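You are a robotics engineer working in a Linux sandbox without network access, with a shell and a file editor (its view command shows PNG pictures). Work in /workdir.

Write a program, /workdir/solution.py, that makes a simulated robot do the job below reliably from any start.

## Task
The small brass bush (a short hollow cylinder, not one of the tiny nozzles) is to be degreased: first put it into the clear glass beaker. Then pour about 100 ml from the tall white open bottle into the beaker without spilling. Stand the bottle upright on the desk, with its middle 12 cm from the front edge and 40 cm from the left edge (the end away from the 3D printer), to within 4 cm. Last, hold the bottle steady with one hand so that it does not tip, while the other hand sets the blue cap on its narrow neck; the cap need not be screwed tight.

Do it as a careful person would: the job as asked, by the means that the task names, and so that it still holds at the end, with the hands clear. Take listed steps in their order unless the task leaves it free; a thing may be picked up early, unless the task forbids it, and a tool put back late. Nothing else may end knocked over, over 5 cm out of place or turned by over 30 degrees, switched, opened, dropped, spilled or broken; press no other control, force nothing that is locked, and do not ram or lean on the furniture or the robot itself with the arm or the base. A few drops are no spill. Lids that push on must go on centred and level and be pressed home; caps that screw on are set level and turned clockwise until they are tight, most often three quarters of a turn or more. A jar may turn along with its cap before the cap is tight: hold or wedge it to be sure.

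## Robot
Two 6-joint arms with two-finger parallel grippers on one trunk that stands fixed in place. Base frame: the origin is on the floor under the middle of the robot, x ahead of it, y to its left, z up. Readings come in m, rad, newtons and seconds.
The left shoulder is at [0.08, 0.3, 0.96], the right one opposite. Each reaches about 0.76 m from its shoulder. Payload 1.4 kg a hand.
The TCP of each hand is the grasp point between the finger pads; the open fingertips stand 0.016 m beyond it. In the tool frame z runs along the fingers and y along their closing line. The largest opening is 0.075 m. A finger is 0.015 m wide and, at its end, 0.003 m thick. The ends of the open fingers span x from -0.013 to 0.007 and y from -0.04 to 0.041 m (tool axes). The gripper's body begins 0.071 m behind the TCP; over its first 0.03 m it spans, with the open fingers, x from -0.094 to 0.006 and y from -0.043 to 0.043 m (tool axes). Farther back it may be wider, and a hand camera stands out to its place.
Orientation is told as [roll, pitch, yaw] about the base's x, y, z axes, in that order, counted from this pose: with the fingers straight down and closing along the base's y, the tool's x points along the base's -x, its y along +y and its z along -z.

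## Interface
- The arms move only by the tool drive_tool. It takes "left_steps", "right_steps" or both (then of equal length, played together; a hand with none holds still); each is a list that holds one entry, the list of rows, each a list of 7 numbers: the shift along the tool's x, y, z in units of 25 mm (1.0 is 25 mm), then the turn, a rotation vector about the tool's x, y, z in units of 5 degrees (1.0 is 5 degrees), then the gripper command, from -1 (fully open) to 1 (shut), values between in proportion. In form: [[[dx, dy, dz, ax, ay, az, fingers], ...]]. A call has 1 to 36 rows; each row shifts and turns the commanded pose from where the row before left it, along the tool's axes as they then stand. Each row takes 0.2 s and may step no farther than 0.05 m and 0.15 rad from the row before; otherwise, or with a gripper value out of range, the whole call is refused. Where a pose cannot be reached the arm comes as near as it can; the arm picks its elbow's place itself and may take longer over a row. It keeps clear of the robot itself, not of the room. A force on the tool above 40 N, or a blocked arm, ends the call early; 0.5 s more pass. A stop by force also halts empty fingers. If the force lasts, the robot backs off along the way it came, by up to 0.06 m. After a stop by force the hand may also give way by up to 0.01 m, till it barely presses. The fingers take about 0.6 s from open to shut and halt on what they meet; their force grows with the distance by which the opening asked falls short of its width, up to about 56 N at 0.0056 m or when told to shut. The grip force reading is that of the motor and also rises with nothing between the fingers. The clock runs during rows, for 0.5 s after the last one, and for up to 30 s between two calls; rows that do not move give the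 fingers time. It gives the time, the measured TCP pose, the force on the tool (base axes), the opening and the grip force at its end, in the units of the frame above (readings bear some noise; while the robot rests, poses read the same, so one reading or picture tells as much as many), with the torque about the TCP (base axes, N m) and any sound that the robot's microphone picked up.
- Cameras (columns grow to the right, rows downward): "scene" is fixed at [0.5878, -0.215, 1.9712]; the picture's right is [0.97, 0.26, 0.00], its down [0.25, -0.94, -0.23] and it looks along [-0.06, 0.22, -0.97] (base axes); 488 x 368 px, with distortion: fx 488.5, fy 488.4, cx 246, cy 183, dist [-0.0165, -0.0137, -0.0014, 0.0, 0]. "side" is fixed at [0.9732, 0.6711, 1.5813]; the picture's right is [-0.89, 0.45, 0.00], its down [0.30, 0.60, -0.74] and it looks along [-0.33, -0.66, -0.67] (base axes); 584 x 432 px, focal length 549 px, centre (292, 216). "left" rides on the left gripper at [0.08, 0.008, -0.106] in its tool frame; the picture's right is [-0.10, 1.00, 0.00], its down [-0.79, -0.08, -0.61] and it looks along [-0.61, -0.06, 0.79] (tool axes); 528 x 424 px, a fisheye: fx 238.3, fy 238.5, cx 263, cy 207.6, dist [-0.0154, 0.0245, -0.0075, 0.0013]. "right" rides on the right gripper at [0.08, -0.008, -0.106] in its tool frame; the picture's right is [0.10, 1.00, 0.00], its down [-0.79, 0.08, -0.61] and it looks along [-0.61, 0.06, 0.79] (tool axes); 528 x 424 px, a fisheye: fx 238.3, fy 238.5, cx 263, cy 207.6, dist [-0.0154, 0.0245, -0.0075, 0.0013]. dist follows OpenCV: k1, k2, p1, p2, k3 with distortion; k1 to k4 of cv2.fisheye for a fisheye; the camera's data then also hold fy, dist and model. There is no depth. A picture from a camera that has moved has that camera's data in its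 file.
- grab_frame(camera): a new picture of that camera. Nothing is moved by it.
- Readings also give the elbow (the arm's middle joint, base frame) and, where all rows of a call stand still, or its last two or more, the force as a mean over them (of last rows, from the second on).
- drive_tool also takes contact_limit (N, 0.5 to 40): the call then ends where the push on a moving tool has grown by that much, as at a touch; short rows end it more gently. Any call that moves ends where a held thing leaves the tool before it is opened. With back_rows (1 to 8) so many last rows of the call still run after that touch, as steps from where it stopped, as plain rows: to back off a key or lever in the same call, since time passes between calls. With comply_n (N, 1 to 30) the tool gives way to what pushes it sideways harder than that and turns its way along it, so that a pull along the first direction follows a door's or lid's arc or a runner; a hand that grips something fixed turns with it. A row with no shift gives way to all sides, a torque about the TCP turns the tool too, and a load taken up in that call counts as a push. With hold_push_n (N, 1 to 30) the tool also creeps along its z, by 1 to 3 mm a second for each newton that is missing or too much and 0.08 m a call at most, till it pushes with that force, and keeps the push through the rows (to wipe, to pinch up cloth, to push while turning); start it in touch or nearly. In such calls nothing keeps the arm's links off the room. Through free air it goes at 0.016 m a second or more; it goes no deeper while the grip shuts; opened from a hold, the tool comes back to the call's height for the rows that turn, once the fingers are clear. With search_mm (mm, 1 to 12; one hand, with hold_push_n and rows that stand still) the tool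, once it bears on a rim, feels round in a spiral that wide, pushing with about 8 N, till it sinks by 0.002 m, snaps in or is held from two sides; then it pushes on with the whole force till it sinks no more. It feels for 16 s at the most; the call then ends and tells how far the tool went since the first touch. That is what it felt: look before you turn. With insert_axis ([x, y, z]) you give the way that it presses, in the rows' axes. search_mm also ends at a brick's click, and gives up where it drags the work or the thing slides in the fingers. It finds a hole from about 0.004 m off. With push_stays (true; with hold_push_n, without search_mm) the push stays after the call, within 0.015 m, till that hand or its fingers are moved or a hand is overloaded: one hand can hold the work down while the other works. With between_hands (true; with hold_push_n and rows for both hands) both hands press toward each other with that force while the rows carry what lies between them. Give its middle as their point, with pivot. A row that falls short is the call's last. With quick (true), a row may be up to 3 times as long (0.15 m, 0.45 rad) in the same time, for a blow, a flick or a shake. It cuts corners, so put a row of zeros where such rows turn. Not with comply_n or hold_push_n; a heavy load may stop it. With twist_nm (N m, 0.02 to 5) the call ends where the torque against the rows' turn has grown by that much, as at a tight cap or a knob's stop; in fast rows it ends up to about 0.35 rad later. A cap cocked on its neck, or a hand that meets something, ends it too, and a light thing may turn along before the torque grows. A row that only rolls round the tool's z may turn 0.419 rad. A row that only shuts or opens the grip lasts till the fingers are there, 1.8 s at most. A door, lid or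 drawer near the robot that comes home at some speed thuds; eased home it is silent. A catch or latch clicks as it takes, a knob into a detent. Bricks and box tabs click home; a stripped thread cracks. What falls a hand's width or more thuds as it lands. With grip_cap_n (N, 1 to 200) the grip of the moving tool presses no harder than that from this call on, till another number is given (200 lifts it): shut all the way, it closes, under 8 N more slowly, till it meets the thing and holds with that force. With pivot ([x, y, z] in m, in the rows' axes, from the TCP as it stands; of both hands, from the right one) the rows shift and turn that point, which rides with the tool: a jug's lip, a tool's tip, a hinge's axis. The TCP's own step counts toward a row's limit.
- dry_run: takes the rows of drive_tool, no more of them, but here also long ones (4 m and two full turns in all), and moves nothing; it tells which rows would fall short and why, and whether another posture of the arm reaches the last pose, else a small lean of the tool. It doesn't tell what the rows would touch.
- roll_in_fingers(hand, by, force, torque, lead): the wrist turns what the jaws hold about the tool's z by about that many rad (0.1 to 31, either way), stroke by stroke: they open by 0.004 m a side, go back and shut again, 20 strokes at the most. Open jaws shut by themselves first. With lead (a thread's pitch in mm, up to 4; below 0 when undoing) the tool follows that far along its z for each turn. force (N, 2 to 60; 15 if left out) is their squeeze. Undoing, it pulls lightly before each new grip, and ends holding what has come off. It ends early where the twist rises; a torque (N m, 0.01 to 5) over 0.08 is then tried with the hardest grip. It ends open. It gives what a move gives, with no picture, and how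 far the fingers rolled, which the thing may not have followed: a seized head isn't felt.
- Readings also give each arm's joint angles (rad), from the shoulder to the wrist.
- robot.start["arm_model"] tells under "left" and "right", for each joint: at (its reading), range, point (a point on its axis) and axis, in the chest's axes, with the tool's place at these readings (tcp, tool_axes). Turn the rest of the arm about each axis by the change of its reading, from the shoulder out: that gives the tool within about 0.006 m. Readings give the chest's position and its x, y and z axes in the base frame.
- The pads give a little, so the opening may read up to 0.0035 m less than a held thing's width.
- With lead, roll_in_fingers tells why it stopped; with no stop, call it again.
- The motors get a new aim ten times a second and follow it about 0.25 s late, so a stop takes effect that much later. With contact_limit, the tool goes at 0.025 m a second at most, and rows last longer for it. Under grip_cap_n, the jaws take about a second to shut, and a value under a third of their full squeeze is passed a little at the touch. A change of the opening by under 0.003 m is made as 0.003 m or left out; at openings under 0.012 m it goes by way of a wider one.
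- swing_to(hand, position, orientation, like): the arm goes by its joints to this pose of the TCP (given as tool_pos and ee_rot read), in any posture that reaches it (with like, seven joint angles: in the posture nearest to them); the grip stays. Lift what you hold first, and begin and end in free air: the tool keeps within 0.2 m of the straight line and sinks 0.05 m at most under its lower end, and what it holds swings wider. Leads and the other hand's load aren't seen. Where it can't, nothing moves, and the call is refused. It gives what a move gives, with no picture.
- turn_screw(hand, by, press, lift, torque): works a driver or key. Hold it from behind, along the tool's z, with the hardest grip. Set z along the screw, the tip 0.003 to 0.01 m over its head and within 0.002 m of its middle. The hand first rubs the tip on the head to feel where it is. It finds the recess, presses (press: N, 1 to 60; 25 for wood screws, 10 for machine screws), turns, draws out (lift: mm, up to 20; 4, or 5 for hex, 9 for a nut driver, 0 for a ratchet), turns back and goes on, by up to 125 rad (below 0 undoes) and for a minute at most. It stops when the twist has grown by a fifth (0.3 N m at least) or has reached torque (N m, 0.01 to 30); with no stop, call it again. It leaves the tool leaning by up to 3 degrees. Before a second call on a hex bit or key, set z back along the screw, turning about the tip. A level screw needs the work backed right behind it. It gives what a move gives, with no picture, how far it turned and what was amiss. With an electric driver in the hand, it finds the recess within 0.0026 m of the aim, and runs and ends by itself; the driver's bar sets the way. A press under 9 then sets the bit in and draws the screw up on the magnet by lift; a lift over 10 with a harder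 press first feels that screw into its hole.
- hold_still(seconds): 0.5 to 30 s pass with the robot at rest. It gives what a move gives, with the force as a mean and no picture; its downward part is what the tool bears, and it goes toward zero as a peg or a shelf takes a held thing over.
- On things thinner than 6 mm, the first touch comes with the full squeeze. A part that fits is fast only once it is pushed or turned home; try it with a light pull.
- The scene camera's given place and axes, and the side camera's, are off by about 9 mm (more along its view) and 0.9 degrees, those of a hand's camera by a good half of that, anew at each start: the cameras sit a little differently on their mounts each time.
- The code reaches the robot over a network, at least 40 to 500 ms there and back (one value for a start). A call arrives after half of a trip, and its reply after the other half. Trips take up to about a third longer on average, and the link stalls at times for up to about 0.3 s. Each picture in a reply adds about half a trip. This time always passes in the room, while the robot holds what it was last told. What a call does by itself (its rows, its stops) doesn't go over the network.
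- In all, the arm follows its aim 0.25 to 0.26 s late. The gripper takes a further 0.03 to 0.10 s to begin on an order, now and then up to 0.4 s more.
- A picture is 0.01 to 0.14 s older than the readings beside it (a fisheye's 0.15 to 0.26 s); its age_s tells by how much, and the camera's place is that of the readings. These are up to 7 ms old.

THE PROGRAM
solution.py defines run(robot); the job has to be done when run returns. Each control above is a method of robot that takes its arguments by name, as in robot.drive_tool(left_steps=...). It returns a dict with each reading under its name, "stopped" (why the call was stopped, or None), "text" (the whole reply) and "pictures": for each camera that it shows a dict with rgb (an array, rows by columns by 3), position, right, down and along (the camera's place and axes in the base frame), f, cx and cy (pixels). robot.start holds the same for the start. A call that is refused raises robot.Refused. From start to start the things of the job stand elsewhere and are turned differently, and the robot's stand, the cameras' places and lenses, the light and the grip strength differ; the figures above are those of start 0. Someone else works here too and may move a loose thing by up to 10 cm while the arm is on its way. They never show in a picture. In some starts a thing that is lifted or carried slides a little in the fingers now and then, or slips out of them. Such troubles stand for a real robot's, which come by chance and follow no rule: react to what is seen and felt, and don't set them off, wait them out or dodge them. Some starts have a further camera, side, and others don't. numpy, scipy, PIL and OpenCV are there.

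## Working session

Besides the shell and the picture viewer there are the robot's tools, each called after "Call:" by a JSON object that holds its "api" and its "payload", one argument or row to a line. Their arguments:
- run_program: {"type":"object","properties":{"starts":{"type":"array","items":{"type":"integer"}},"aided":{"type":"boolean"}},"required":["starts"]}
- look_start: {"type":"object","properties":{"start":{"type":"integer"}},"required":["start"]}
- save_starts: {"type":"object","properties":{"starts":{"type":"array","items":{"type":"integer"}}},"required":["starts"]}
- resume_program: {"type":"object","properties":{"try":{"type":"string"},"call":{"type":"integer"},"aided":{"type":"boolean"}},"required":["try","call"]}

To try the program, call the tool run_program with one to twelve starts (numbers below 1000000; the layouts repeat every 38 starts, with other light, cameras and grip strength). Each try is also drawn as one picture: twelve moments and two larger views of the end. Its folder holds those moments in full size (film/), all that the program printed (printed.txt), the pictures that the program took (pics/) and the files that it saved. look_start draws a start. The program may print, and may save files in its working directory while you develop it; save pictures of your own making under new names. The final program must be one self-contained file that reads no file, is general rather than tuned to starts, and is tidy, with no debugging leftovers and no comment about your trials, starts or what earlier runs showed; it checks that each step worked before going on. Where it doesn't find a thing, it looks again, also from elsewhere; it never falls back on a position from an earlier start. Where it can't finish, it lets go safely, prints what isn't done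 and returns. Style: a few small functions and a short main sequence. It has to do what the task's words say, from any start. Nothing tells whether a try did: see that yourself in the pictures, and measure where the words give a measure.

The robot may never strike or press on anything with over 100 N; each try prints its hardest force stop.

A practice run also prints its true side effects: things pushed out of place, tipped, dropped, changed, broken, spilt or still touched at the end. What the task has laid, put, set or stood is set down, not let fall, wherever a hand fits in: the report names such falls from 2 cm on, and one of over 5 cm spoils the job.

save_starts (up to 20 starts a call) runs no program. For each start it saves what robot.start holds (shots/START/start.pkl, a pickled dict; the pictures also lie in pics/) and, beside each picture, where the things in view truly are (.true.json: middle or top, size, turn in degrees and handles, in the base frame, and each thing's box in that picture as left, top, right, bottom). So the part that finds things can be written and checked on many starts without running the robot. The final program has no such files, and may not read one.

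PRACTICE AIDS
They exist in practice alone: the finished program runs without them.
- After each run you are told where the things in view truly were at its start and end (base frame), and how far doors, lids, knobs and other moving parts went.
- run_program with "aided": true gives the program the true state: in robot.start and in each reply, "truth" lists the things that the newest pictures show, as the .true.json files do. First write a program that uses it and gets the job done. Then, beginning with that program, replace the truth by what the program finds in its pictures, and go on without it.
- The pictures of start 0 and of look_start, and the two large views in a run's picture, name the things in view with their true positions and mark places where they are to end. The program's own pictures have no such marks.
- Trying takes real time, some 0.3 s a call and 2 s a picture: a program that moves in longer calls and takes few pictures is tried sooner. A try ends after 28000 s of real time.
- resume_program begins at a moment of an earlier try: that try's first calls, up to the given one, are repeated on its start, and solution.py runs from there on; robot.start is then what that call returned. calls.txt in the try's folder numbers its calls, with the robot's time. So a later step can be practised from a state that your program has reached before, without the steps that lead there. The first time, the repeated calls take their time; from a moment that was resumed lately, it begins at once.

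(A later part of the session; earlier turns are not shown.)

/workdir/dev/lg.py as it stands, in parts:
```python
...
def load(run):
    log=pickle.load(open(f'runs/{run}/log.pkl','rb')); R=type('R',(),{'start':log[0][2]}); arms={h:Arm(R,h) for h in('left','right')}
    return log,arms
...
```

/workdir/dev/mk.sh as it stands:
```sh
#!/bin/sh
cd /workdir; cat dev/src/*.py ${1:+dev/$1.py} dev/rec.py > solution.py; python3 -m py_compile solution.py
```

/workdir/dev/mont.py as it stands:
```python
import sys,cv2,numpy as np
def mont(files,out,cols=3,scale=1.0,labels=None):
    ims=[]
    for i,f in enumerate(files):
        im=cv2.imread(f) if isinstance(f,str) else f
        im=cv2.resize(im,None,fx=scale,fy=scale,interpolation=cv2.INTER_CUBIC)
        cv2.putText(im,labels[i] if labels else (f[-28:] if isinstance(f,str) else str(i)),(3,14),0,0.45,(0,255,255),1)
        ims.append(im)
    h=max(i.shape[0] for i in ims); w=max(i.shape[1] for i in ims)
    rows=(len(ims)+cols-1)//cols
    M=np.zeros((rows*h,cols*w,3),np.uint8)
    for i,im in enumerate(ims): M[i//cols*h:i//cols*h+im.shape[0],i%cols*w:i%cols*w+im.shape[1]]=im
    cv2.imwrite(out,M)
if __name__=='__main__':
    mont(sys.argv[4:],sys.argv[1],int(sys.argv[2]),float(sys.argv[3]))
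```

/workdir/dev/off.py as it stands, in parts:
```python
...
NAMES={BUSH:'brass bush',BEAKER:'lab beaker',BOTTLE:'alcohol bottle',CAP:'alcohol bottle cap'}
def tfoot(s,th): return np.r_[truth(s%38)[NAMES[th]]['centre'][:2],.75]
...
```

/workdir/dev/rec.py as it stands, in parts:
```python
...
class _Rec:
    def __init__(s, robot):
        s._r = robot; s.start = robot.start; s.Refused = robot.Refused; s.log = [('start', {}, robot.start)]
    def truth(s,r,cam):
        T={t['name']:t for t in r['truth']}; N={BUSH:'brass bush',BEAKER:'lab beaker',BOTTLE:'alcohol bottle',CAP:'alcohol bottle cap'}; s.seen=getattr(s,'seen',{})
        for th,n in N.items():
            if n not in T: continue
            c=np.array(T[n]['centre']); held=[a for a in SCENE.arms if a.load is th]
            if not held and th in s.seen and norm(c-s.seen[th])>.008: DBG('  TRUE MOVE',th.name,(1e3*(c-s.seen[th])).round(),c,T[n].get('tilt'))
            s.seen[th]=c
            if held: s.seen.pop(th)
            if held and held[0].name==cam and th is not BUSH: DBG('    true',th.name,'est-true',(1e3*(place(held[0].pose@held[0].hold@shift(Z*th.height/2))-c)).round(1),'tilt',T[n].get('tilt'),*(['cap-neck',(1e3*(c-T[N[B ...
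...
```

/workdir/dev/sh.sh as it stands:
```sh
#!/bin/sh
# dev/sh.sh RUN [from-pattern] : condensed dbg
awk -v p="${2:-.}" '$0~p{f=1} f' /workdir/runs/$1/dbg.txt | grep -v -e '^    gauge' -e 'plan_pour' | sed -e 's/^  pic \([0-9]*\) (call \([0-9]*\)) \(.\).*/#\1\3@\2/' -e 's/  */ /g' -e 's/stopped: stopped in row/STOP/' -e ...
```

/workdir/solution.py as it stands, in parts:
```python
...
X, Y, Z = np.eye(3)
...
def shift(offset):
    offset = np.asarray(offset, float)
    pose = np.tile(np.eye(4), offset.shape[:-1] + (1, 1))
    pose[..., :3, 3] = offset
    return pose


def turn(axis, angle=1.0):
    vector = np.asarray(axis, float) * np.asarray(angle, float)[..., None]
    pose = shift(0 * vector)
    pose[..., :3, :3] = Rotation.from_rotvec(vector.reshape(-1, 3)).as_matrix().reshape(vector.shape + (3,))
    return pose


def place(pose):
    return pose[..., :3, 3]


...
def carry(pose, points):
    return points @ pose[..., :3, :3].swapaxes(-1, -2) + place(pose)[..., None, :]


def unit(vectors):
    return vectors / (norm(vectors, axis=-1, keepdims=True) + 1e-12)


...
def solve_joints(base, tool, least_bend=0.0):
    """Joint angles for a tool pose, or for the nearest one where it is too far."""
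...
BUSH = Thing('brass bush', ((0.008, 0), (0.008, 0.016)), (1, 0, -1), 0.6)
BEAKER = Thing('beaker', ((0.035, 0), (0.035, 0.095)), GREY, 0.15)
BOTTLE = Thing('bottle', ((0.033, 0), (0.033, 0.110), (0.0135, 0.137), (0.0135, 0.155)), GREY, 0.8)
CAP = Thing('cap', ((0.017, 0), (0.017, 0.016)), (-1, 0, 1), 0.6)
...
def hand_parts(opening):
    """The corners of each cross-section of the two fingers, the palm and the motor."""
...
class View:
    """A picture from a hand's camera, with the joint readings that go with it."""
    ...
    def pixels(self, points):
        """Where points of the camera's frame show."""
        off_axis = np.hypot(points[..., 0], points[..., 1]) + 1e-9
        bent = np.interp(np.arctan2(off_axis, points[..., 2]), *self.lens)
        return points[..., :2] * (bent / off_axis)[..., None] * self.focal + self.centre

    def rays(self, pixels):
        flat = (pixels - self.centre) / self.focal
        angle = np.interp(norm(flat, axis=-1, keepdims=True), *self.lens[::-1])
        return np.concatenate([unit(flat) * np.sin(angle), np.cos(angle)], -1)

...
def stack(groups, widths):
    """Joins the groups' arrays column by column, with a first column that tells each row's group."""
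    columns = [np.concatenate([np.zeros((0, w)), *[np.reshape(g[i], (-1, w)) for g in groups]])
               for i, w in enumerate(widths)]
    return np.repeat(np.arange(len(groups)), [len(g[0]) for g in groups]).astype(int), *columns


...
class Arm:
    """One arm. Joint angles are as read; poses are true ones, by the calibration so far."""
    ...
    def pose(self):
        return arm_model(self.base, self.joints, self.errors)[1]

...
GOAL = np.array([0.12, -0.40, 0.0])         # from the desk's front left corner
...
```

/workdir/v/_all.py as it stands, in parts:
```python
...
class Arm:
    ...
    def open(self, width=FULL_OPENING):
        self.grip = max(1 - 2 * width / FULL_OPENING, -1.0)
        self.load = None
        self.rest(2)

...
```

Call:
{"api": "run_program", "payload": {
  "starts": [1,3,6,9,11,14,20,26],
  "aided": true
}}

```text
start 1: the program ran to its end; ended at 9 s after 5 calls; force stops 0; side effects: none; picture: runs/015_start1/film.png
truly, at the start (base frame, m): brass bush middle [0.672, 0.146, 0.758], turned -171.0 degrees; lab beaker middle [0.547, 0.036, 0.797], turned -59.0 degrees; alcohol bottle middle [0.375, -0.129, 0.827], turned 174.0 degrees; black desk top top [0.65, -0.08, 0.75], turned -90.0 degrees; alcohol bottle cap middle [0.42, 0.041, 0.758], turned -90.0 degrees; sticky note middle [0.412, -0.284, 0.754], its own corners [[0.371, -0.25, 0.753], [0.377, -0.325, 0.753], [0.452, -0.319, 0.754], [0.446, -0.244, 0.754]], 100% lying open; sticky note pad middle [0.411, -0.285, 0.751], turned -85.0 degrees; pennant key tag middle [0.508, 0.208, 0.753], turned -137.0 degrees; rubber grommet middle [0.48, 0.423, 0.753], turned 0.0 degrees; spray button middle [0.578, -0.39, 0.858], slid to -0.0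 (shut 0.0, open 0.004); spray bottle middle [0.578, -0.39, 0.798], turned -142.0 degrees; pencil middle [0.577, -0.324, 0.754], turned -108.0 degrees; printed test tower middle [0.636, -0.338, 0.871], turned -82.0 degrees; spray cap middle [0.406, -0.528, 0.764], turned -90.0 degrees; pennant key tag middle [0.6, 0.187, 0.753], turned -142.0 degrees; nozzle packet middle [0.618, -0.152, 0.757], turned -140.0 degrees
truly, at the end (base frame, m): brass bush middle [0.672, 0.146, 0.758], turned -171.0 degrees; lab beaker middle [0.547, 0.036, 0.797], turned -59.0 degrees; alcohol bottle middle [0.375, -0.129, 0.827], turned 174.0 degrees; black desk top top [0.65, -0.08, 0.75], turned -90.0 degrees; alcohol bottle cap middle [0.42, 0.041, 0.758], turned -90.0 degrees; sticky note middle [0.412, -0.284, 0.754], its own corners [[0.371, -0.25, 0.753], [0.377, -0.325, 0.753], [0.452, -0.319, 0.754], [0.446, -0.244, 0.754]], 100% lying open; sticky note pad middle [0.411, -0.285, 0.751], turned -85.0 degrees; pennant key tag middle [0.508, 0.208, 0.753], turned -137.0 degrees; spray cap middle [0.406, -0.528, 0.764], turned -90.0 degrees; spray button middle [0.578, -0.39, 0.858], slid to -0.0 (shut 0.0, open 0.004); spray bottle middle [0.578, -0.39, 0.798], turned -142.0 degrees; print head lead middle [0.616, -0.509, 1.046]; rubber grommet middle [0.48, 0.423, 0.753], turned 0.0 degrees; printed test tower middle [0.636, -0.338, 0.871], turned -82.0 degrees; pennant key tag middle [0.6, 0.187, 0.753], turned -142.0 degrees; pencil middle [0.577, -0.324, 0.754], turned -108.0 degrees
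truly, parts that move: spray button slides from 0 (shut) to 4 (open) mm: -0 at the start, -0 to -0 on the way, -0 at the end; head end stop slides from 0 (shut) to 2 (open) mm: -0 at the start, -0 to -0 on the way, -0 at the end; gantry end stop slides from 0 (shut) to 2 (open) mm: -0 at the start, -0 to -0 on the way, -0 at the end; print head slides from 0 (shut) to 170 (open) mm: 0 at the start, 0 to 0 on the way, 0 at the end
CRASH

start 3: the program ran to its end; ended at 10 s after 5 calls; force stops 0; side effects: none; picture: runs/015_start3/film.png
truly, at the start (base frame, m): brass bush middle [0.725, 0.19, 0.758], turned 151.0 degrees; lab beaker middle [0.565, 0.106, 0.797], turned 13.0 degrees; alcohol bottle middle [0.46, -0.147, 0.827], turned -30.0 degrees; black desk top top [0.7, -0.08, 0.75], turned -90.0 degrees; alcohol bottle cap middle [0.528, -0.02, 0.758], turned -90.0 degrees; sticky note middle [0.462, -0.284, 0.754], its own corners [[0.421, -0.25, 0.753], [0.427, -0.325, 0.753], [0.502, -0.319, 0.754], [0.496, -0.244, 0.754]], 100% lying open; sticky note pad middle [0.461, -0.285, 0.751], turned -85.0 degrees; rubber grommet middle [0.53, 0.423, 0.753], turned 0.0 degrees; pennant key tag middle [0.558, 0.208, 0.753], turned -137.0 degrees; spray button middle [0.628, -0.39, 0.858], slid to -0.0 (shut 0.0, open 0.004); spray cap middle [0.456, -0.528, 0.764], turned -90.0 degrees; spray bottle middle [0.628, -0.39, 0.798], turned -142.0 degrees; pencil middle [0.627, -0.324, 0.754], turned -108.0 degrees; printed test tower middle [0.686, -0.338, 0.871], turned -82.0 degrees; pennant key tag middle [0.65, 0.187, 0.753], turned -142.0 degrees; nozzle packet middle [0.668, -0.152, 0.757], turned -140.0 degrees
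truly, at the end (base frame, m): brass bush middle [0.725, 0.19, 0.758], turned 151.0 degrees; lab beaker middle [0.565, 0.106, 0.797], turned 13.0 degrees; alcohol bottle middle [0.46, -0.147, 0.827], turned -30.0 degrees; black desk top top [0.7, -0.08, 0.75], turned -90.0 degrees; alcohol bottle cap middle [0.528, -0.02, 0.758], turned -90.0 degrees; sticky note middle [0.462, -0.284, 0.754], its own corners [[0.421, -0.25, 0.753], [0.427, -0.325, 0.753], [0.502, -0.319, 0.754], [0.496, -0.244, 0.754]], 100% lying open; sticky note pad middle [0.461, -0.285, 0.751], turned -85.0 degrees; pennant key tag middle [0.558, 0.208, 0.753], turned -137.0 degrees; spray cap middle [0.456, -0.528, 0.764], turned -90.0 degrees; spray button middle [0.628, -0.39, 0.858], slid to -0.0 (shut 0.0, open 0.004); rubber grommet middle [0.53, 0.423, 0.753], turned 0.0 degrees; print head lead middle [0.666, -0.509, 1.046]; spray bottle middle [0.628, -0.39, 0.798], turned -142.0 degrees; printed test tower middle [0.686, -0.338, 0.871], turned -82.0 degrees
truly, parts that move: spray button slides from 0 (shut) to 4 (open) mm: -0 at the start, -0 to -0 on the way, -0 at the end; gantry end stop slides from 0 (shut) to 2 (open) mm: -0 at the start, -0 to -0 on the way, -0 at the end; print head slides from 0 (shut) to 170 (open) mm: 0 at the start, 0 to 0 on the way, 0 at the end
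CRASH

start 6: the program ran to its end; ended at 8 s after 5 calls; force stops 0; side effects: none; picture: runs/015_start6/film.png
truly, at the start (base frame, m): brass bush middle [0.72, 0.113, 0.758], turned 16.0 degrees; lab beaker middle [0.676, 0.018, 0.797], turned 51.0 degrees; alcohol bottle middle [0.495, -0.13, 0.827], turned -90.0 degrees; black desk top top [0.75, -0.08, 0.75], turned -90.0 degrees; alcohol bottle cap middle [0.564, -0.02, 0.758], turned -90.0 degrees; sticky note middle [0.512, -0.284, 0.754], its own corners [[0.471, -0.25, 0.753], [0.477, -0.325, 0.753], [0.552, -0.319, 0.754], [0.546, -0.244, 0.754]], 100% lying open; sticky note pad middle [0.511, -0.285, 0.751], turned -85.0 degrees; rubber grommet middle [0.58, 0.423, 0.753], turned 0.0 degrees; pennant key tag middle [0.608, 0.208, 0.753], turned -137.0 degrees; spray cap middle [0.506, -0.528, 0.764], turned -90.0 degrees; spray button middle [0.678, -0.39, 0.858], slid to -0.0 (shut 0.0, open 0.004); spray bottle middle [0.678, -0.39, 0.798], turned -142.0 degrees; pencil middle [0.677, -0.324, 0.754], turned -108.0 degrees; printed test tower middle [0.736, -0.338, 0.871], turned -82.0 degrees; pennant key tag middle [0.7, 0.187, 0.753], turned -142.0 degrees; nozzle packet middle [0.718, -0.152, 0.757], turned -140.0 degrees
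truly, at the end (base frame, m): brass bush middle [0.72, 0.113, 0.758], turned 16.0 degrees; lab beaker middle [0.676, 0.018, 0.797], turned 51.0 degrees; alcohol bottle middle [0.495, -0.13, 0.827], turned -90.0 degrees; black desk top top [0.75, -0.08, 0.75], turned -90.0 degrees; alcohol bottle cap middle [0.564, -0.02, 0.758], turned -90.0 degrees; sticky note middle [0.512, -0.284, 0.754], its own corners [[0.471, -0.25, 0.753], [0.477, -0.325, 0.753], [0.552, -0.319, 0.754], [0.546, -0.244, 0.754]], 100% lying open; sticky note pad middle [0.511, -0.285, 0.751], turned -85.0 degrees; spray cap middle [0.506, -0.528, 0.764], turned -90.0 degrees; pennant key tag middle [0.608, 0.208, 0.753], turned -137.0 degrees; spray button middle [0.678, -0.39, 0.858], slid to -0.0 (shut 0.0, open 0.004)
truly, parts that move: spray button slides from 0 (shut) to 4 (open) mm: -0 at the start, -0 to -0 on the way, -0 at the end; head end stop slides from 0 (shut) to 2 (open) mm: -0 at the start, -0 to -0 on the way, -0 at the end; print head slides from 0 (shut) to 170 (open) mm: 0 at the start, 0 to 0 on the way, 0 at the end; gantry end stop slides from 0 (shut) to 2 (open) mm: -0 at the start, -0 to -0 on the way, -0 at the end
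CRASH

start 9: the program ran to its end; ended at 9 s after 5 calls; force stops 0; side effects: none; picture: runs/015_start9/film.png
truly, at the start (base frame, m): brass bush middle [0.711, 0.064, 0.758], turned 97.0 degrees; lab beaker middle [0.569, 0.089, 0.797], turned 125.0 degrees; alcohol bottle middle [0.541, -0.195, 0.827], turned 69.0 degrees; black desk top top [0.75, -0.08, 0.75], turned -90.0 degrees; alcohol bottle cap middle [0.578, -0.02, 0.758], turned -90.0 degrees; sticky note middle [0.512, -0.284, 0.754], its own corners [[0.471, -0.25, 0.753], [0.477, -0.325, 0.753], [0.552, -0.319, 0.754], [0.546, -0.244, 0.754]], 100% lying open; sticky note pad middle [0.511, -0.285, 0.751], turned -85.0 degrees; rubber grommet middle [0.58, 0.423, 0.753], turned 0.0 degrees; pennant key tag middle [0.608, 0.208, 0.753], turned -137.0 degrees; spray cap middle [0.506, -0.528, 0.764], turned -90.0 degrees; spray button middle [0.678, -0.39, 0.858], slid to -0.0 (shut 0.0, open 0.004); spray bottle middle [0.678, -0.39, 0.798], turned -142.0 degrees; pencil middle [0.677, -0.324, 0.754], turned -108.0 degrees; printed test tower middle [0.736, -0.338, 0.871], turned -82.0 degrees; pennant key tag middle [0.7, 0.187, 0.753], turned -142.0 degrees; nozzle packet middle [0.718, -0.152, 0.757], turned -140.0 degrees
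truly, at the end (base frame, m): brass bush middle [0.711, 0.064, 0.758], turned 97.0 degrees; lab beaker middle [0.569, 0.089, 0.797], turned 125.0 degrees; alcohol bottle middle [0.541, -0.195, 0.827], turned 69.0 degrees; black desk top top [0.75, -0.08, 0.75], turned -90.0 degrees; alcohol bottle cap middle [0.578, -0.02, 0.758], turned -90.0 degrees; sticky note middle [0.512, -0.284, 0.754], its own corners [[0.471, -0.25, 0.753], [0.477, -0.325, 0.753], [0.552, -0.319, 0.754], [0.546, -0.244, 0.754]], 100% lying open; sticky note pad middle [0.511, -0.285, 0.751], turned -85.0 degrees; spray cap middle [0.506, -0.528, 0.764], turned -90.0 degrees; pennant key tag middle [0.608, 0.208, 0.753], turned -137.0 degrees; spray button middle [0.678, -0.39, 0.858], slid to -0.0 (shut 0.0, open 0.004)
truly, parts that move: spray button slides from 0 (shut) to 4 (open) mm: -0 at the start, -0 to -0 on the way, -0 at the end; print head slides from 0 (shut) to 170 (open) mm: 0 at the start, 0 to 0 on the way, 0 at the end; gantry end stop slides from 0 (shut) to 2 (open) mm: -0 at the start, -0 to -0 on the way, -0 at the end
CRASH

start 11: the program ran to its end; ended at 10 s after 5 calls; force stops 0; side effects: none; picture: runs/015_start11/film.png
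truly, at the start (base frame, m): brass bush middle [0.639, 0.094, 0.758], turned 24.0 degrees; lab beaker middle [0.461, -0.085, 0.797], turned 39.0 degrees; alcohol bottle middle [0.274, -0.185, 0.827], turned -88.0 degrees; black desk top top [0.45, -0.13, 0.75], turned -90.0 degrees; alcohol bottle cap middle [0.337, -0.07, 0.758], turned -90.0 degrees; printed test tower middle [0.436, -0.388, 0.871], turned -82.0 degrees; spray button middle [0.378, -0.44, 0.858], slid to -0.0 (shut 0.0, open 0.004); pencil middle [0.377, -0.374, 0.754], turned -108.0 degrees; brass nozzle middle [0.416, -0.222, 0.757], turned -115.0 degrees; right box flap middle [0.498, 0.423, 0.862], turned to 246.0 degrees (shut 0.0, open 255.0); nozzle packet middle [0.418, -0.202, 0.757], turned -140.0 degrees; brass nozzle middle [0.425, -0.205, 0.757], turned -140.0 degrees; spray bottle middle [0.378, -0.44, 0.798], turned -142.0 degrees; brass nozzle middle [0.443, -0.2, 0.757], turned -165.0 degrees; rubber grommet middle [0.28, 0.373, 0.753], turned 0.0 degrees; bowl middle [0.562, -0.303, 0.783], turned -90.0 degrees
truly, at the end (base frame, m): brass bush middle [0.639, 0.094, 0.758], turned 24.0 degrees; lab beaker middle [0.461, -0.085, 0.797], turned 39.0 degrees; alcohol bottle middle [0.274, -0.185, 0.827], turned -88.0 degrees; black desk top top [0.45, -0.13, 0.75], turned -90.0 degrees; alcohol bottle cap middle [0.337, -0.07, 0.758], turned -90.0 degrees; spray button middle [0.378, -0.44, 0.858], slid to -0.0 (shut 0.0, open 0.004); printed test tower middle [0.436, -0.388, 0.871], turned -82.0 degrees; pennant key tag middle [0.308, 0.158, 0.753], turned -137.0 degrees; print head lead middle [0.416, -0.559, 1.046]; spray bottle middle [0.378, -0.44, 0.798], turned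 -142.0 degrees; sticky note middle [0.212, -0.334, 0.754], its own corners [[0.171, -0.3, 0.753], [0.177, -0.375, 0.753], [0.252, -0.369, 0.754], [0.246, -0.294, 0.754]], 100% lying open; pennant key tag middle [0.4, 0.137, 0.753], turned -142.0 degrees; sticky note pad middle [0.211, -0.335, 0.751], turned -85.0 degrees; pencil middle [0.377, -0.374, 0.754], turned -108.0 degrees; rubber grommet middle [0.28, 0.373, 0.753], turned 0.0 degrees; print head middle [0.388, -0.628, 0.925], slid to 0.0 (shut 0.0, open 0.17)
truly, parts that move: spray button slides from 0 (shut) to 4 (open) mm: -0 at the start, -0 to -0 on the way, -0 at the end; right box flap turns from 0 (shut) to 255 (open) degrees: 246 at the start, 246 to 246 on the way, 246 at the end; taped box flap turns from 0 (shut) to 255 (open) degrees: 238 at the start, 238 to 238 on the way, 238 at the end; gantry end stop slides from 0 (shut) to 2 (open) mm: -0 at the start, -0 to -0 on the way, -0 at the end; print head slides from 0 (shut) to 170 (open) mm: 0 at the start, 0 to 0 on the way, 0 at the end
CRASH

start 14: the program ran to its end; ended at 9 s after 5 calls; force stops 0; side effects: none; picture: runs/015_start14/film.png
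truly, at the start (base frame, m): brass bush middle [0.553, 0.108, 0.758], turned -131.0 degrees; lab beaker middle [0.524, 0.033, 0.797], turned 83.0 degrees; alcohol bottle middle [0.463, -0.192, 0.827], turned -171.0 degrees; black desk top top [0.65, -0.13, 0.75], turned -90.0 degrees; alcohol bottle cap middle [0.42, -0.038, 0.758], turned -90.0 degrees; sticky note middle [0.412, -0.334, 0.754], its own corners [[0.371, -0.3, 0.753], [0.377, -0.375, 0.753], [0.452, -0.369, 0.754], [0.446, -0.294, 0.754]], 100% lying open; sticky note pad middle [0.411, -0.335, 0.751], turned -85.0 degrees; rubber grommet middle [0.48, 0.373, 0.753], turned 0.0 degrees; pennant key tag middle [0.508, 0.158, 0.753], turned -137.0 degrees; spray button middle [0.578, -0.44, 0.858], slid to -0.0 (shut 0.0, open 0.004); pencil middle [0.577, -0.374, 0.754], turned -108.0 degrees; spray bottle middle [0.578, -0.44, 0.798], turned -142.0 degrees; printed test tower middle [0.636, -0.388, 0.871], turned -82.0 degrees; nozzle packet middle [0.618, -0.202, 0.757], turned -140.0 degrees; pennant key tag middle [0.6, 0.137, 0.753], turned -142.0 degrees; spray cap middle [0.406, -0.578, 0.764], turned -90.0 degrees
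truly, at the end (base frame, m): brass bush middle [0.553, 0.108, 0.758], turned -131.0 degrees; lab beaker middle [0.524, 0.033, 0.797], turned 83.0 degrees; alcohol bottle middle [0.463, -0.192, 0.827], turned -171.0 degrees; black desk top top [0.65, -0.13, 0.75], turned -90.0 degrees; alcohol bottle cap middle [0.42, -0.038, 0.758], turned -90.0 degrees; sticky note middle [0.412, -0.334, 0.754], its own corners [[0.371, -0.3, 0.753], [0.377, -0.375, 0.753], [0.452, -0.369, 0.754], [0.446, -0.294, 0.754]], 100% lying open; sticky note pad middle [0.411, -0.335, 0.751], turned -85.0 degrees; pennant key tag middle [0.508, 0.158, 0.753], turned -137.0 degrees; spray button middle [0.578, -0.44, 0.858], slid to -0.0 (shut 0.0, open 0.004); rubber grommet middle [0.48, 0.373, 0.753], turned 0.0 degrees; spray cap middle [0.406, -0.578, 0.764], turned -90.0 degrees; spray bottle middle [0.578, -0.44, 0.798], turned -142.0 degrees; printed test tower middle [0.636, -0.388, 0.871], turned -82.0 degrees; pencil middle [0.577, -0.374, 0.754], turned -108.0 degrees; pennant key tag middle [0.6, 0.137, 0.753], turned -142.0 degrees; print head lead middle [0.616, -0.559, 1.046]
truly, parts that move: spray button slides from 0 (shut) to 4 (open) mm: -0 at the start, -0 to -0 on the way, -0 at the end; gantry end stop slides from 0 (shut) to 2 (open) mm: -0 at the start, -0 to -0 on the way, -0 at the end; head end stop slides from 0 (shut) to 2 (open) mm: -0 at the start, -0 to -0 on the way, -0 at the end; taped box flap turns from 0 (shut) to 255 (open) degrees: 238 at the start, 238 to 238 on the way, 238 at the end
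CRASH

start 20: the program ran to its end; ended at 8 s after 5 calls; force stops 0; side effects: none; picture: runs/015_start20/film.png
truly, at the start (base frame, m): brass bush middle [0.616, -0.02, 0.758], turned 89.0 degrees; lab beaker middle [0.491, 0.028, 0.797], turned 18.0 degrees; alcohol bottle middle [0.444, -0.118, 0.827], turned 10.0 degrees; black desk top top [0.7, -0.13, 0.75], turned -90.0 degrees; alcohol bottle cap middle [0.526, -0.07, 0.758], turned -90.0 degrees; sticky note middle [0.462, -0.334, 0.754], its own corners [[0.421, -0.3, 0.753], [0.427, -0.375, 0.753], [0.502, -0.369, 0.754], [0.496, -0.294, 0.754]], 100% lying open; sticky note pad middle [0.461, -0.335, 0.751], turned -85.0 degrees; rubber grommet middle [0.53, 0.373, 0.753], turned 0.0 degrees; pennant key tag middle [0.558, 0.158, 0.753], turned -137.0 degrees; pencil middle [0.627, -0.374, 0.754], turned -108.0 degrees; spray bottle middle [0.628, -0.44, 0.798], turned -142.0 degrees; printed test tower middle [0.686, -0.388, 0.871], turned -82.0 degrees; spray cap middle [0.456, -0.578, 0.764], turned -90.0 degrees; nozzle packet middle [0.668, -0.202, 0.757], turned -140.0 degrees; pennant key tag middle [0.65, 0.137, 0.753], turned -142.0 degrees; taped box flap middle [0.573, 0.587, 0.878], turned to 238.0 degrees (shut 0.0, open 255.0)
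truly, at the end (base frame, m): brass bush middle [0.616, -0.02, 0.758], turned 89.0 degrees; lab beaker middle [0.491, 0.028, 0.797], turned 18.0 degrees; alcohol bottle middle [0.444, -0.118, 0.827], turned 10.0 degrees; black desk top top [0.7, -0.13, 0.75], turned -90.0 degrees; alcohol bottle cap middle [0.526, -0.07, 0.758], turned -90.0 degrees; sticky note middle [0.462, -0.334, 0.754], its own corners [[0.421, -0.3, 0.753], [0.427, -0.375, 0.753], [0.502, -0.369, 0.754], [0.496, -0.294, 0.754]], 100% lying open; sticky note pad middle [0.461, -0.335, 0.751], turned -85.0 degrees; pennant key tag middle [0.558, 0.158, 0.753], turned -137.0 degrees; rubber grommet middle [0.53, 0.373, 0.753], turned 0.0 degrees; spray cap middle [0.456, -0.578, 0.764], turned -90.0 degrees; spray button middle [0.628, -0.44, 0.858], slid to -0.0 (shut 0.0, open 0.004); spray bottle middle [0.628, -0.44, 0.798], turned -142.0 degrees
truly, parts that move: taped box flap turns from 0 (shut) to 255 (open) degrees: 238 at the start, 238 to 238 on the way, 238 at the end; head end stop slides from 0 (shut) to 2 (open) mm: -0 at the start, -0 to -0 on the way, -0 at the end; gantry end stop slides from 0 (shut) to 2 (open) mm: -0 at the start, -0 to -0 on the way, -0 at the end; spray button slides from 0 (shut) to 4 (open) mm: -0 at the start, -0 to -0 on the way, -0 at the end
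CRASH

start 26: the program ran to its end; ended at 10 s after 5 calls; force stops 0; side effects: none; picture: runs/015_start26/film.png
truly, at the start (base frame, m): brass bush middle [0.719, 0.12, 0.758], turned 138.0 degrees; lab beaker middle [0.327, 0.133, 0.797], turned -51.0 degrees; alcohol bottle middle [0.341, -0.122, 0.827], turned 134.0 degrees; black desk top top [0.55, -0.03, 0.75], turned -90.0 degrees; alcohol bottle cap middle [0.371, 0.03, 0.758], turned -90.0 degrees; spray button middle [0.478, -0.34, 0.858], slid to -0.0 (shut 0.0, open 0.004); spray bottle middle [0.478, -0.34, 0.798], turned -142.0 degrees; printed test tower middle [0.536, -0.288, 0.871], turned -82.0 degrees; pennant key tag middle [0.408, 0.258, 0.753], turned -137.0 degrees; pencil middle [0.477, -0.274, 0.754], turned -108.0 degrees; sticky note middle [0.312, -0.234, 0.754], its own corners [[0.271, -0.2, 0.753], [0.277, -0.275, 0.753], [0.352, -0.269, 0.754], [0.346, -0.194, 0.754]], 100% lying open; sticky note pad middle [0.311, -0.235, 0.751], turned -85.0 degrees; pennant key tag middle [0.5, 0.237, 0.753], turned -142.0 degrees; rubber grommet middle [0.38, 0.473, 0.753], turned 0.0 degrees; head end stop middle [0.505, -0.481, 0.942], slid to -0.0 (shut 0.0, open 0.002); spray cap middle [0.306, -0.478, 0.764], turned -90.0 degrees
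truly, at the end (base frame, m): brass bush middle [0.719, 0.12, 0.758], turned 138.0 degrees; lab beaker middle [0.327, 0.133, 0.797], turned -51.0 degrees; alcohol bottle middle [0.341, -0.122, 0.827], turned 134.0 degrees; black desk top top [0.55, -0.03, 0.75], turned -90.0 degrees; alcohol bottle cap middle [0.371, 0.03, 0.758], turned -90.0 degrees; spray button middle [0.478, -0.34, 0.858], slid to -0.0 (shut 0.0, open 0.004); print head lead middle [0.516, -0.459, 1.046]; sticky note middle [0.312, -0.234, 0.754], its own corners [[0.271, -0.2, 0.753], [0.277, -0.275, 0.753], [0.352, -0.269, 0.754], [0.346, -0.194, 0.754]], 100% lying open; sticky note pad middle [0.311, -0.235, 0.751], turned -85.0 degrees; pennant key tag middle [0.408, 0.258, 0.753], turned -137.0 degrees; spray cap middle [0.306, -0.478, 0.764], turned -90.0 degrees; spray bottle middle [0.478, -0.34, 0.798], turned -142.0 degrees; print head middle [0.488, -0.528, 0.925], slid to 0.0 (shut 0.0, open 0.17); printed test tower middle [0.536, -0.288, 0.871], turned -82.0 degrees; pennant key tag middle [0.5, 0.237, 0.753], turned -142.0 degrees; pencil middle [0.477, -0.274, 0.754], turned -108.0 degrees
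truly, parts that move: spray button slides from 0 (shut) to 4 (open) mm: -0 at the start, -0 to -0 on the way, -0 at the end; head end stop slides from 0 (shut) to 2 (open) mm: -0 at the start, -0 to -0 on the way, -0 at the end; print head slides from 0 (shut) to 170 (open) mm: 0 at the start, 0 to 0 on the way, 0 at the end; printer power switch turns from -12 (shut) to 12 (open) degrees: -12 at the start, -12 to -12 on the way, -12 at the end
CRASH
```

```bash
cd /workdir && tail -4 runs/015_start1/dbg.txt; python3 - <<'E'
import pickle
log=pickle.load(open('runs/015_start1/log.pkl','rb'))
for l in log[-2:]:
    t=l[2].get('truth'); print(l[0],type(t), str(t)[:500])
E
```

```text
    if not held and th in s.seen and norm(c-s.seen[th])>.008: DBG('  TRUE MOVE',th.name,(1e3*(c-s.seen[th])).round(),c,T[n].get('tilt'))
                    ^^^^^^^^^^^^
TypeError: argument of type 'function' is not iterable

drive_tool <class 'list'> [{'name': 'brass bush', 'centre': [0.672, 0.146, 0.758], 'size': [0.016, 0.016, 0.016], 'yaw': -171.0, 'tilt': 0, 'foot_top_z': [0.75, 0.766]}, {'name': 'lab beaker', 'centre': [0.547, 0.036, 0.797], 'size': [0.075, 0.071, 0.095], 'yaw': -59.0, 'tilt': 0, 'foot_top_z': [0.75, 0.845]}, {'name': 'alcohol bottle', 'centre': [0.375, -0.129, 0.827], 'size': [0.066, 0.066, 0.155], 'yaw': 174.0, 'tilt': 0, 'foot_top_z': [0.75, 0.905]}, {'name': 'black desk top', 'top': [0.65, -0.08, 0.75], 'size': [0.7
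grab_frame <class 'list'> [{'name': 'brass bush', 'centre': [0.672, 0.146, 0.758], 'size': [0.016, 0.016, 0.016], 'yaw': -171.0, 'tilt': 0, 'foot_top_z': [0.75, 0.766]}, {'name': 'lab beaker', 'centre': [0.547, 0.036, 0.797], 'size': [0.075, 0.071, 0.095], 'yaw': -59.0, 'tilt': 0, 'foot_top_z': [0.75, 0.845]}, {'name': 'alcohol bottle', 'centre': [0.375, -0.129, 0.827], 'size': [0.066, 0.066, 0.155], 'yaw': 174.0, 'tilt': 0, 'foot_top_z': [0.75, 0.905]}, {'name': 'black desk top', 'top': [0.65, -0.08, 0.75], 'size': [0.7
```

```bash
cd /workdir && sed -i "s/; s.seen=getattr(s,'seen',{})//; s/s._r = robot;/s._r = robot; s.seen = {};/" dev/rec.py && cat > dev/mock.py <<'E'
# python3 dev/mock.py LAYOUT [events..] : runs solution.py on a crude offline robot (logic smoke test)
# events: move:THING:k (at the k-th call with the TCP within 15cm)  slip:THING:k (k-th call while held)  slide:THING:k  miss (first press fails)
from off import *
class Mock:
    Refused=type('Refused',(Exception,),{})
    def __init__(s,n,events):
        st=pickle.load(open(f'shots/{n}/start.pkl','rb')); s.st=st; s.t=0; s.ev=[e.split(':') for e in events]; s.rng=np.random.default_rng(n); s.calls=0; s.pics=0
        s.corner=np.array(truth(n)['black desk top']['top'])+[-.3,.38,0]
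        s.P={t:shift(tfoot(n,t)) for t in NAMES}; s.ml=0; s.seated=False; s.count={}
        s.A={h:Arm(type('R',(),{'start':st}),h) for h in('left','right')}; s.cmd={h:a.pose for h,a in s.A.items()}; s.held={h:None for h in s.A}
        s.start={**st,**s.readings()}
    def readings(s):
        r=dict(time=s.t,stopped=None,text='')
        for h,a in s.A.items():
            r[h+'_tool_pos']=place(a.pose).tolist(); r[h+'_ee_rot']=Rotation.from_matrix((a.pose@turn(Y,-np.pi))[:3,:3]).as_euler('xyz').tolist(); r[h+'_grip_width']=a.opening; r[h+'_ft_force']=[0,0,0]
        return r
    def fire(s,kind,th):
        for e in s.ev:
            if e[0]==kind and e[1] in th.name:
                s.count[id(e)]=s.count.get(id(e),0)+1
                if s.count[id(e)]==int(e[2]): print('  EVENT',e,'call',s.calls); return True
    def drop(s,th):
        p=place(s.P[th]); b=place(s.P[BOTTLE]); z=.75
        if th is BUSH and norm((p-place(s.P[BEAKER]))[:2])<.03: z=.754
        if th is CAP and p[2]>.89:
            d=norm((p-b)[:2])
            if d<.0025: p=b; z=.896; s.seated=True
            elif d<.011: z=.905
            else: p=b+unit((p-b)*[1,1,0])*.1
        s.P[th]=shift([p[0],p[1],z])
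    def drive_tool(s,left_steps=None,right_steps=None,hold_push_n=None,**k):
        h='left' if left_steps else 'right'; rows=np.array((left_steps or right_steps)[0]); a=s.A[h]; s.calls+=1; stop=None
        assert 1<=len(rows)<=36 and norm(rows[:,:3],axis=1).max()*.025<=.05 and radians(5)*norm(rows[:,3:6],axis=1).max()<=.15 and abs(rows[:,6]).max()<=1, rows
        for r in rows:
            s.cmd[h]=s.cmd[h]@shift(r[:3]*.025)@turn(r[3:6]*radians(5)); a.joints=solve_joints(a.base,s.cmd[h]); s.t+=.2
            if s.held[h]: s.P[s.held[h][0]]=a.pose@s.held[h][1]
            s.flow(.2)
        s.t+=.6; s.flow(.6); ask=(1-rows[-1,6])/2*.075
        if hold_push_n and s.held[h]:
            d=place(s.P[CAP]-s.P[BOTTLE]); ok=norm(d[:2])<.004 and not s.fire('miss',CAP)
            m=shift(np.array([0,0,.146])-d) if ok else shift([.003,0,.155-d[2]]); s.cmd[h]=m@a.pose; a.joints=solve_joints(a.base,s.cmd[h]); s.P[CAP]=a.pose@s.held[h][1]
        if s.held[h]:
            th=s.held[h][0]
            if s.fire('slide',th): s.held[h]=(th,shift([.003,0,.004])@turn(Y,.08)@s.held[h][1])
            if ask>2*th.radius or s.fire('slip',th): s.held[h]=None; s.drop(th); a.opening=ask; stop=None if ask>.005 else 'slip'
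        else:
            was,a.opening=a.opening,ask
            for th in (BUSH,CAP,BOTTLE):
                q=carry(inv(s.P[th])@a.pose,np.array([[0,0,.007]]))[0]
                if ask<2*th.radius<was and norm(q[:2])<th.radius+.002 and -.002<q[2]<th.height+.005: s.held[h]=(th,inv(a.pose)@s.P[th]); a.opening=2*th.radius-.001
        for th in NAMES:
            if all(not x or x[0] is not th for x in s.held.values()) and norm(place(a.pose-s.P[th]))<.2 and s.fire('move',th):
                for _ in range(200):
                    d=place(turn(Z,s.rng.uniform(0,6.3))@shift(X*s.rng.uniform(.04,.1))); p=place(s.P[th])+d
                    if all(norm((p-place(q))[:2])>t.radius+th.radius+.02 for t,q in s.P.items() if t is not th) and p[0]>s.corner[0]+.05 and norm(p-place(a.pose))>.1 and min(norm((p-b.base)[:2]) for b in s.A.values())<.68: break
                if th is BEAKER and s.P[BUSH][2,3]>.753: s.P[BUSH]=shift(d)@s.P[BUSH]
                s.P[th]=shift(p); print('   moved by',d*1e3)
        return {**s.readings(),'stopped':stop}
    def flow(s,dt):
        ang=np.degrees(np.arccos(min(s.P[BOTTLE][2,2],1))); d=max(0,min(220,(ang-81.5)*11.5)-s.ml)*(1-np.exp(-dt/2)); s.ml+=d
        if d>.01 and norm((carry(s.P[BOTTLE],.155*Z[None])[0]-place(s.P[BEAKER]))[:2])>.03: print('SPILL')
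    def grab_frame(s,camera):
        a=s.A[camera]; C=a.pose@a.mount; pic=dict(s.st['pictures'][camera],position=place(C),right=C[:3,0],down=C[:3,1],along=C[:3,2]); s.pics+=1
        v=View.__new__(View); v.focal=np.array([pic['f'],pic['fy']]); v.centre=np.array([pic['cx'],pic['cy']]); an=np.linspace(0,1.3,300); v.lens=an,an*np.polyval([*pic['dist'][::-1],1],an**2)
        if not hasattr(a,'rays'): a.rays=v.rays(np.stack(np.meshgrid(np.arange(528.),np.arange(424.)),-1)).astype(np.float32)
        d=a.rays@np.float32(C[:3,:3].T); o=np.float32(place(C)); lo,hi=np.float32([-1,-2,0]),np.float32([s.corner[0]+.7,2,2.6])
        t=np.where(d>0,hi-o,lo-o)/d; hit=o+d*t.min(-1,keepdims=True); f=np.clip(np.sin(hit*7+.8)*25,-1,1).prod(-1)
        im=(205+20*f)[...,None]*np.float32([1,.98,.9]); p=o+d*((.75-o[2])/np.minimum(d[...,2:],-1e-6))-np.float32(s.corner)
        on=np.clip(np.minimum(np.minimum(p[...,0],.6-p[...,0]),np.minimum(-p[...,1],p[...,1]+.76))/.002+.5,0,1)[...,None]; im=im*(1-on)+on*60
        def paint(pts,col,al=1):
            q=carry(inv(C),pts)
            if (q[:,2]<-.3*norm(q,axis=1)).any(): return
            m=np.zeros((424*3,528*3),np.uint8); cv2.fillConvexPoly(m,cv2.convexHull((v.pixels(q)*3+1).round().astype(np.int32)),255); m=cv2.resize(m,(528,424),interpolation=cv2.INTER_AREA)[...,None]*np.float32(al/255)
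            im[:]=im*(1-m)+m*np.float32(col)
        ring=lambda r,z:np.c_[r*np.cos(np.arange(48)*np.pi/24),r*np.sin(np.arange(48)*np.pi/24),np.full(48,z)]
        for th in sorted(NAMES,key=lambda t:(t is CAP and s.P[t][2,3]>.88,-norm(place(s.P[t])-o))):
            for (r0,z0),(r1,z1) in zip(th.profile,th.profile[1:]):
                for za,zb in zip(np.linspace(0,1,5),np.linspace(0,1,5)[1:]) if th is BOTTLE else ((0,1),):
                    paint(carry(s.P[th],np.r_[ring(r0+(r1-r0)*za,z0+(z1-z0)*za-.0003),ring(r0+(r1-r0)*zb,z0+(z1-z0)*zb)]),{BUSH:(170,120,40),CAP:(40,110,160),BOTTLE:(185,188,195),BEAKER:(180,180,180)}[th],.15 if th is BEAKER else 1)
            if th is BEAKER and s.ml>1: paint(carry(s.P[th],np.r_[ring(.0335,.004),ring(.0335,.004+s.ml/3526)]),(170,180,200),.2)
        for part in hand_parts(a.opening):
            for pair in zip(part,part[1:]): paint(carry(a.pose,np.concatenate(pair)),(50,50,52))
        pic['rgb']=np.uint8(np.clip(im+s.rng.normal(0,1.5,im.shape),0,255)); s.t+=.3
        return dict(pictures={camera:pic},truth=[dict(name=n,centre=place(s.P[t]@shift(Z*t.height/2)).tolist(),tilt=0) for t,n in NAMES.items()])
if __name__=='__main__':
    import runpy; n=int(sys.argv[1]); m=Mock(n,sys.argv[2:]); d='runs/mock_start%d'%n; os.makedirs(d,exist_ok=True); os.chdir(d); t0=time.process_time()
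    runpy.run_path('/workdir/solution.py')['run'](m)
    print('mock',n,'calls',m.calls,'pics',m.pics,'cpu %.0f'%(time.process_time()-t0),'| bush in',m.P[BUSH][2,3]>.753,'ml %.0f'%m.ml,'goal off %.0f'%(1e3*norm(place(m.P[BOTTLE])-m.corner-GOAL)),'seated',m.seated,'held',[x and x[0].name for x in m.held.values()])
E
dev/mk.sh x4; export OMP_NUM_THREADS=1; (timeout 500 python3 dev/mock.py 1 2>&1 | tail -8) & (timeout 500 python3 dev/mock.py 3 move:bush:2 slip:bush:6 move:bottle:14 2>&1 | tail -12); wait; tail -5 runs/mock_start1/dbg.txt runs/mock_start3/dbg.txt
```

```text
  EVENT ['move', 'bush', '2'] call 39
   moved by [-8.894 -39.97 0]
TROUBLE the brass bush does not stay in the fingers
mock 3 calls 88 pics 27 cpu 24 | bush in False ml 0 goal off 76 seated False held [None, None]
TROUBLE the brass bush does not stay in the fingers
mock 1 calls 85 pics 26 cpu 31 | bush in False ml 0 goal off 99 seated False held [None, None]tail: option used in invalid context -- 5
```

```bash
cd /workdir && dev/sh.sh mock_start1 | head -14
```

```text
#0l@5 #1l@8 #2l@11 #3l@15 #4l@18 #5l@22 #6l@25 #7r@29 #8r@32 #9r@35 #10r@39 #11r@42 #12r@46 #13r@49 bottle 0.7 cap 1.0 brass bush 1.0 beaker 1.0 [0.34 0.296 0.75] [4, 4]
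 plan_bush 0.04 left 0.04 yaw,tilt,roll [-14 40 0] z 0.0201
#14l@54  watch brass bush 1.0 1.0 [-3.3 0.3 2.4]
#15l@56  glance brass bush 1.0 1.0 [-3 0.9 2.1]
 at [0 -0 0]
#16l@61  glance brass bush 1.0 1.0 [-1 0.3 -0.7]
 at [0 -0 0]
 grasped 0.0
 MISSED
 plan_bush 0.04 left 0.04 yaw,tilt,roll [-14 40 -0] z 0.0201
#17l@69  watch brass bush 1.0 1.0 [-2.9 0.9 2.1]
#18l@71  glance brass bush 1.0 1.0 [-2.6 0.8 1.9]
 at [0 -0 0]
#19l@76  glance brass bush 1.0 1.0 [-0.8 0.3 -0.8]
```

```bash
cd /workdir && sed -i 's/^                if ask<2\*th.radius<was and norm(q\[:2\])/                if ask<2*th.radius<was and norm(q)<.12: print("  grip",th.name,q*1e3)\n&/' dev/mock.py && OMP_NUM_THREADS=1 python3 dev/mock.py 1 2>&1 | tail -4; python3 dev/lg.py mock_start1 pics 3,4,16
```

```text
  grip brass bush [-10.08 2.803 16.98]
  grip brass bush [-9.996 2.767 16.92]
TROUBLE the brass bush does not stay in the fingers
mock 1 calls 85 pics 26 cpu 24 | bush in False ml 0 goal off 99 seated False held [None, None]
```

View /workdir/v/a.png

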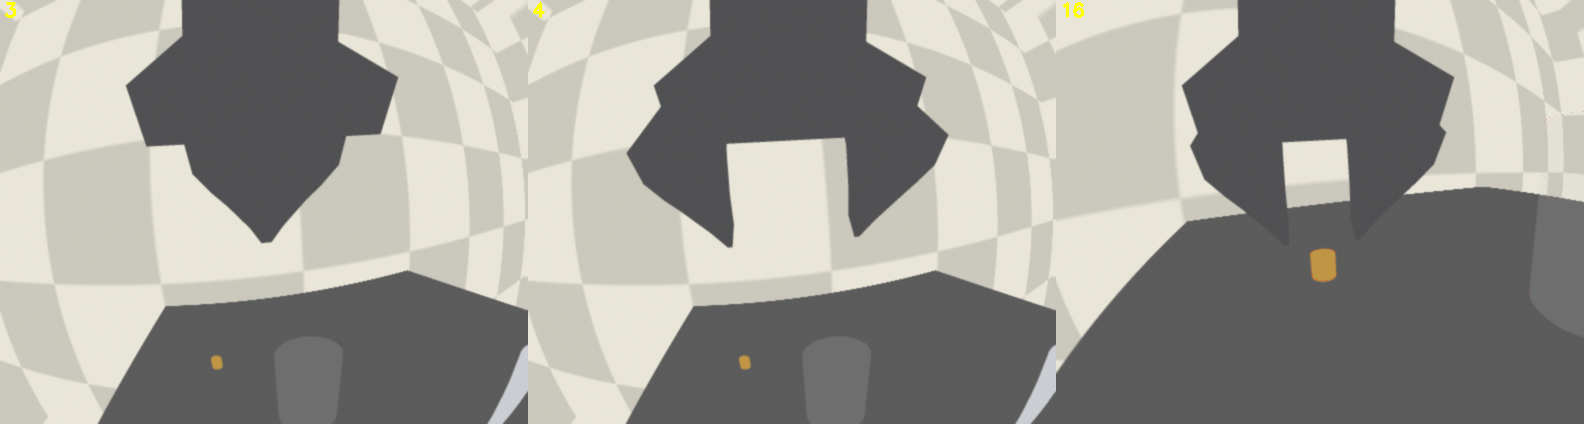

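```bash
cd /workdir && sed -i 's/(v.pixels(q)\*3+1).round().astype(np.int32)),255); m=cv2.resize(m/(v.pixels(q)*3+.5).round().astype(np.int32)),255); m=cv2.resize(cv2.erode(m,np.ones((2,2)))/; s/norm(q\[:2\])<th.radius+.002 and -.002<q\[2\]<th.height+.005/norm(q[:2])<th.radius+.005 and -.002<q[2]<th.height+.007/' dev/mock.py; export OMP_NUM_THREADS=1; (timeout 500 python3 dev/mock.py 1 2>&1 | tail -8) & (timeout 500 python3 dev/mock.py 3 move:bush:2 slip:bush:6 move:bottle:14 2>&1 | tail -14); wait; tail -n 5 runs/mock_start1/dbg.txt runs/mock_start3/dbg.txt
```

```text
  EVENT ['move', 'bush', '2'] call 39
   moved by [-3.506 -44.83 0]
  grip brass bush [-9.134 2.39 15.09]
  EVENT ['slip', 'bush', '6'] call 56
  [call 75 drive_tool stopped: slip]
  grip bottle [4.586 6.469 81.82]
poured about 97 ml
  grip cap [-4.988 3.455 14.77]
  EVENT ['move', 'bottle', '14'] call 130
   moved by [-24.81 -75.23 0]
TROUBLE the two hands have no room at the bottle
mock 3 calls 147 pics 55 cpu 58 | bush in True ml 94 goal off 80 seated False held ['cap', None]
  grip brass bush [-8.247 2.267 16.07]
  grip bottle [2.689 8.532 80.83]
poured about 97 ml
  grip cap [-5.05 3.748 15.38]
  grip bottle [-1.215 -0.5182 74.67]
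mock 1 calls 184 pics 65 cpu 61 | bush in True ml 94 goal off 6 seated True held [None, None]
==> runs/mock_start1/dbg.txt <==
    true cap est-true [-2.4 0.7 0.6] tilt 0 cap-neck [-0 -0 -9] 0
  pic 62 (call 235) left
  neck [-0 0 -0.1] 0.76 cap off [-0.5 0.3 -9]
  pic 63 (call 238) left
  pic 64 (call 241) left

==> runs/mock_start3/dbg.txt <==
  pic 53 (call 198) left
    true cap est-true [-2.7 1.3 1] tilt 0 cap-neck [28.3 290.4 72.6] 0
  pic 54 (call 201) left
  seek bottle left 0.9100980434593781 [0.495 -0.1755 0.75]
TROUBLE the two hands have no room at the bottle
```

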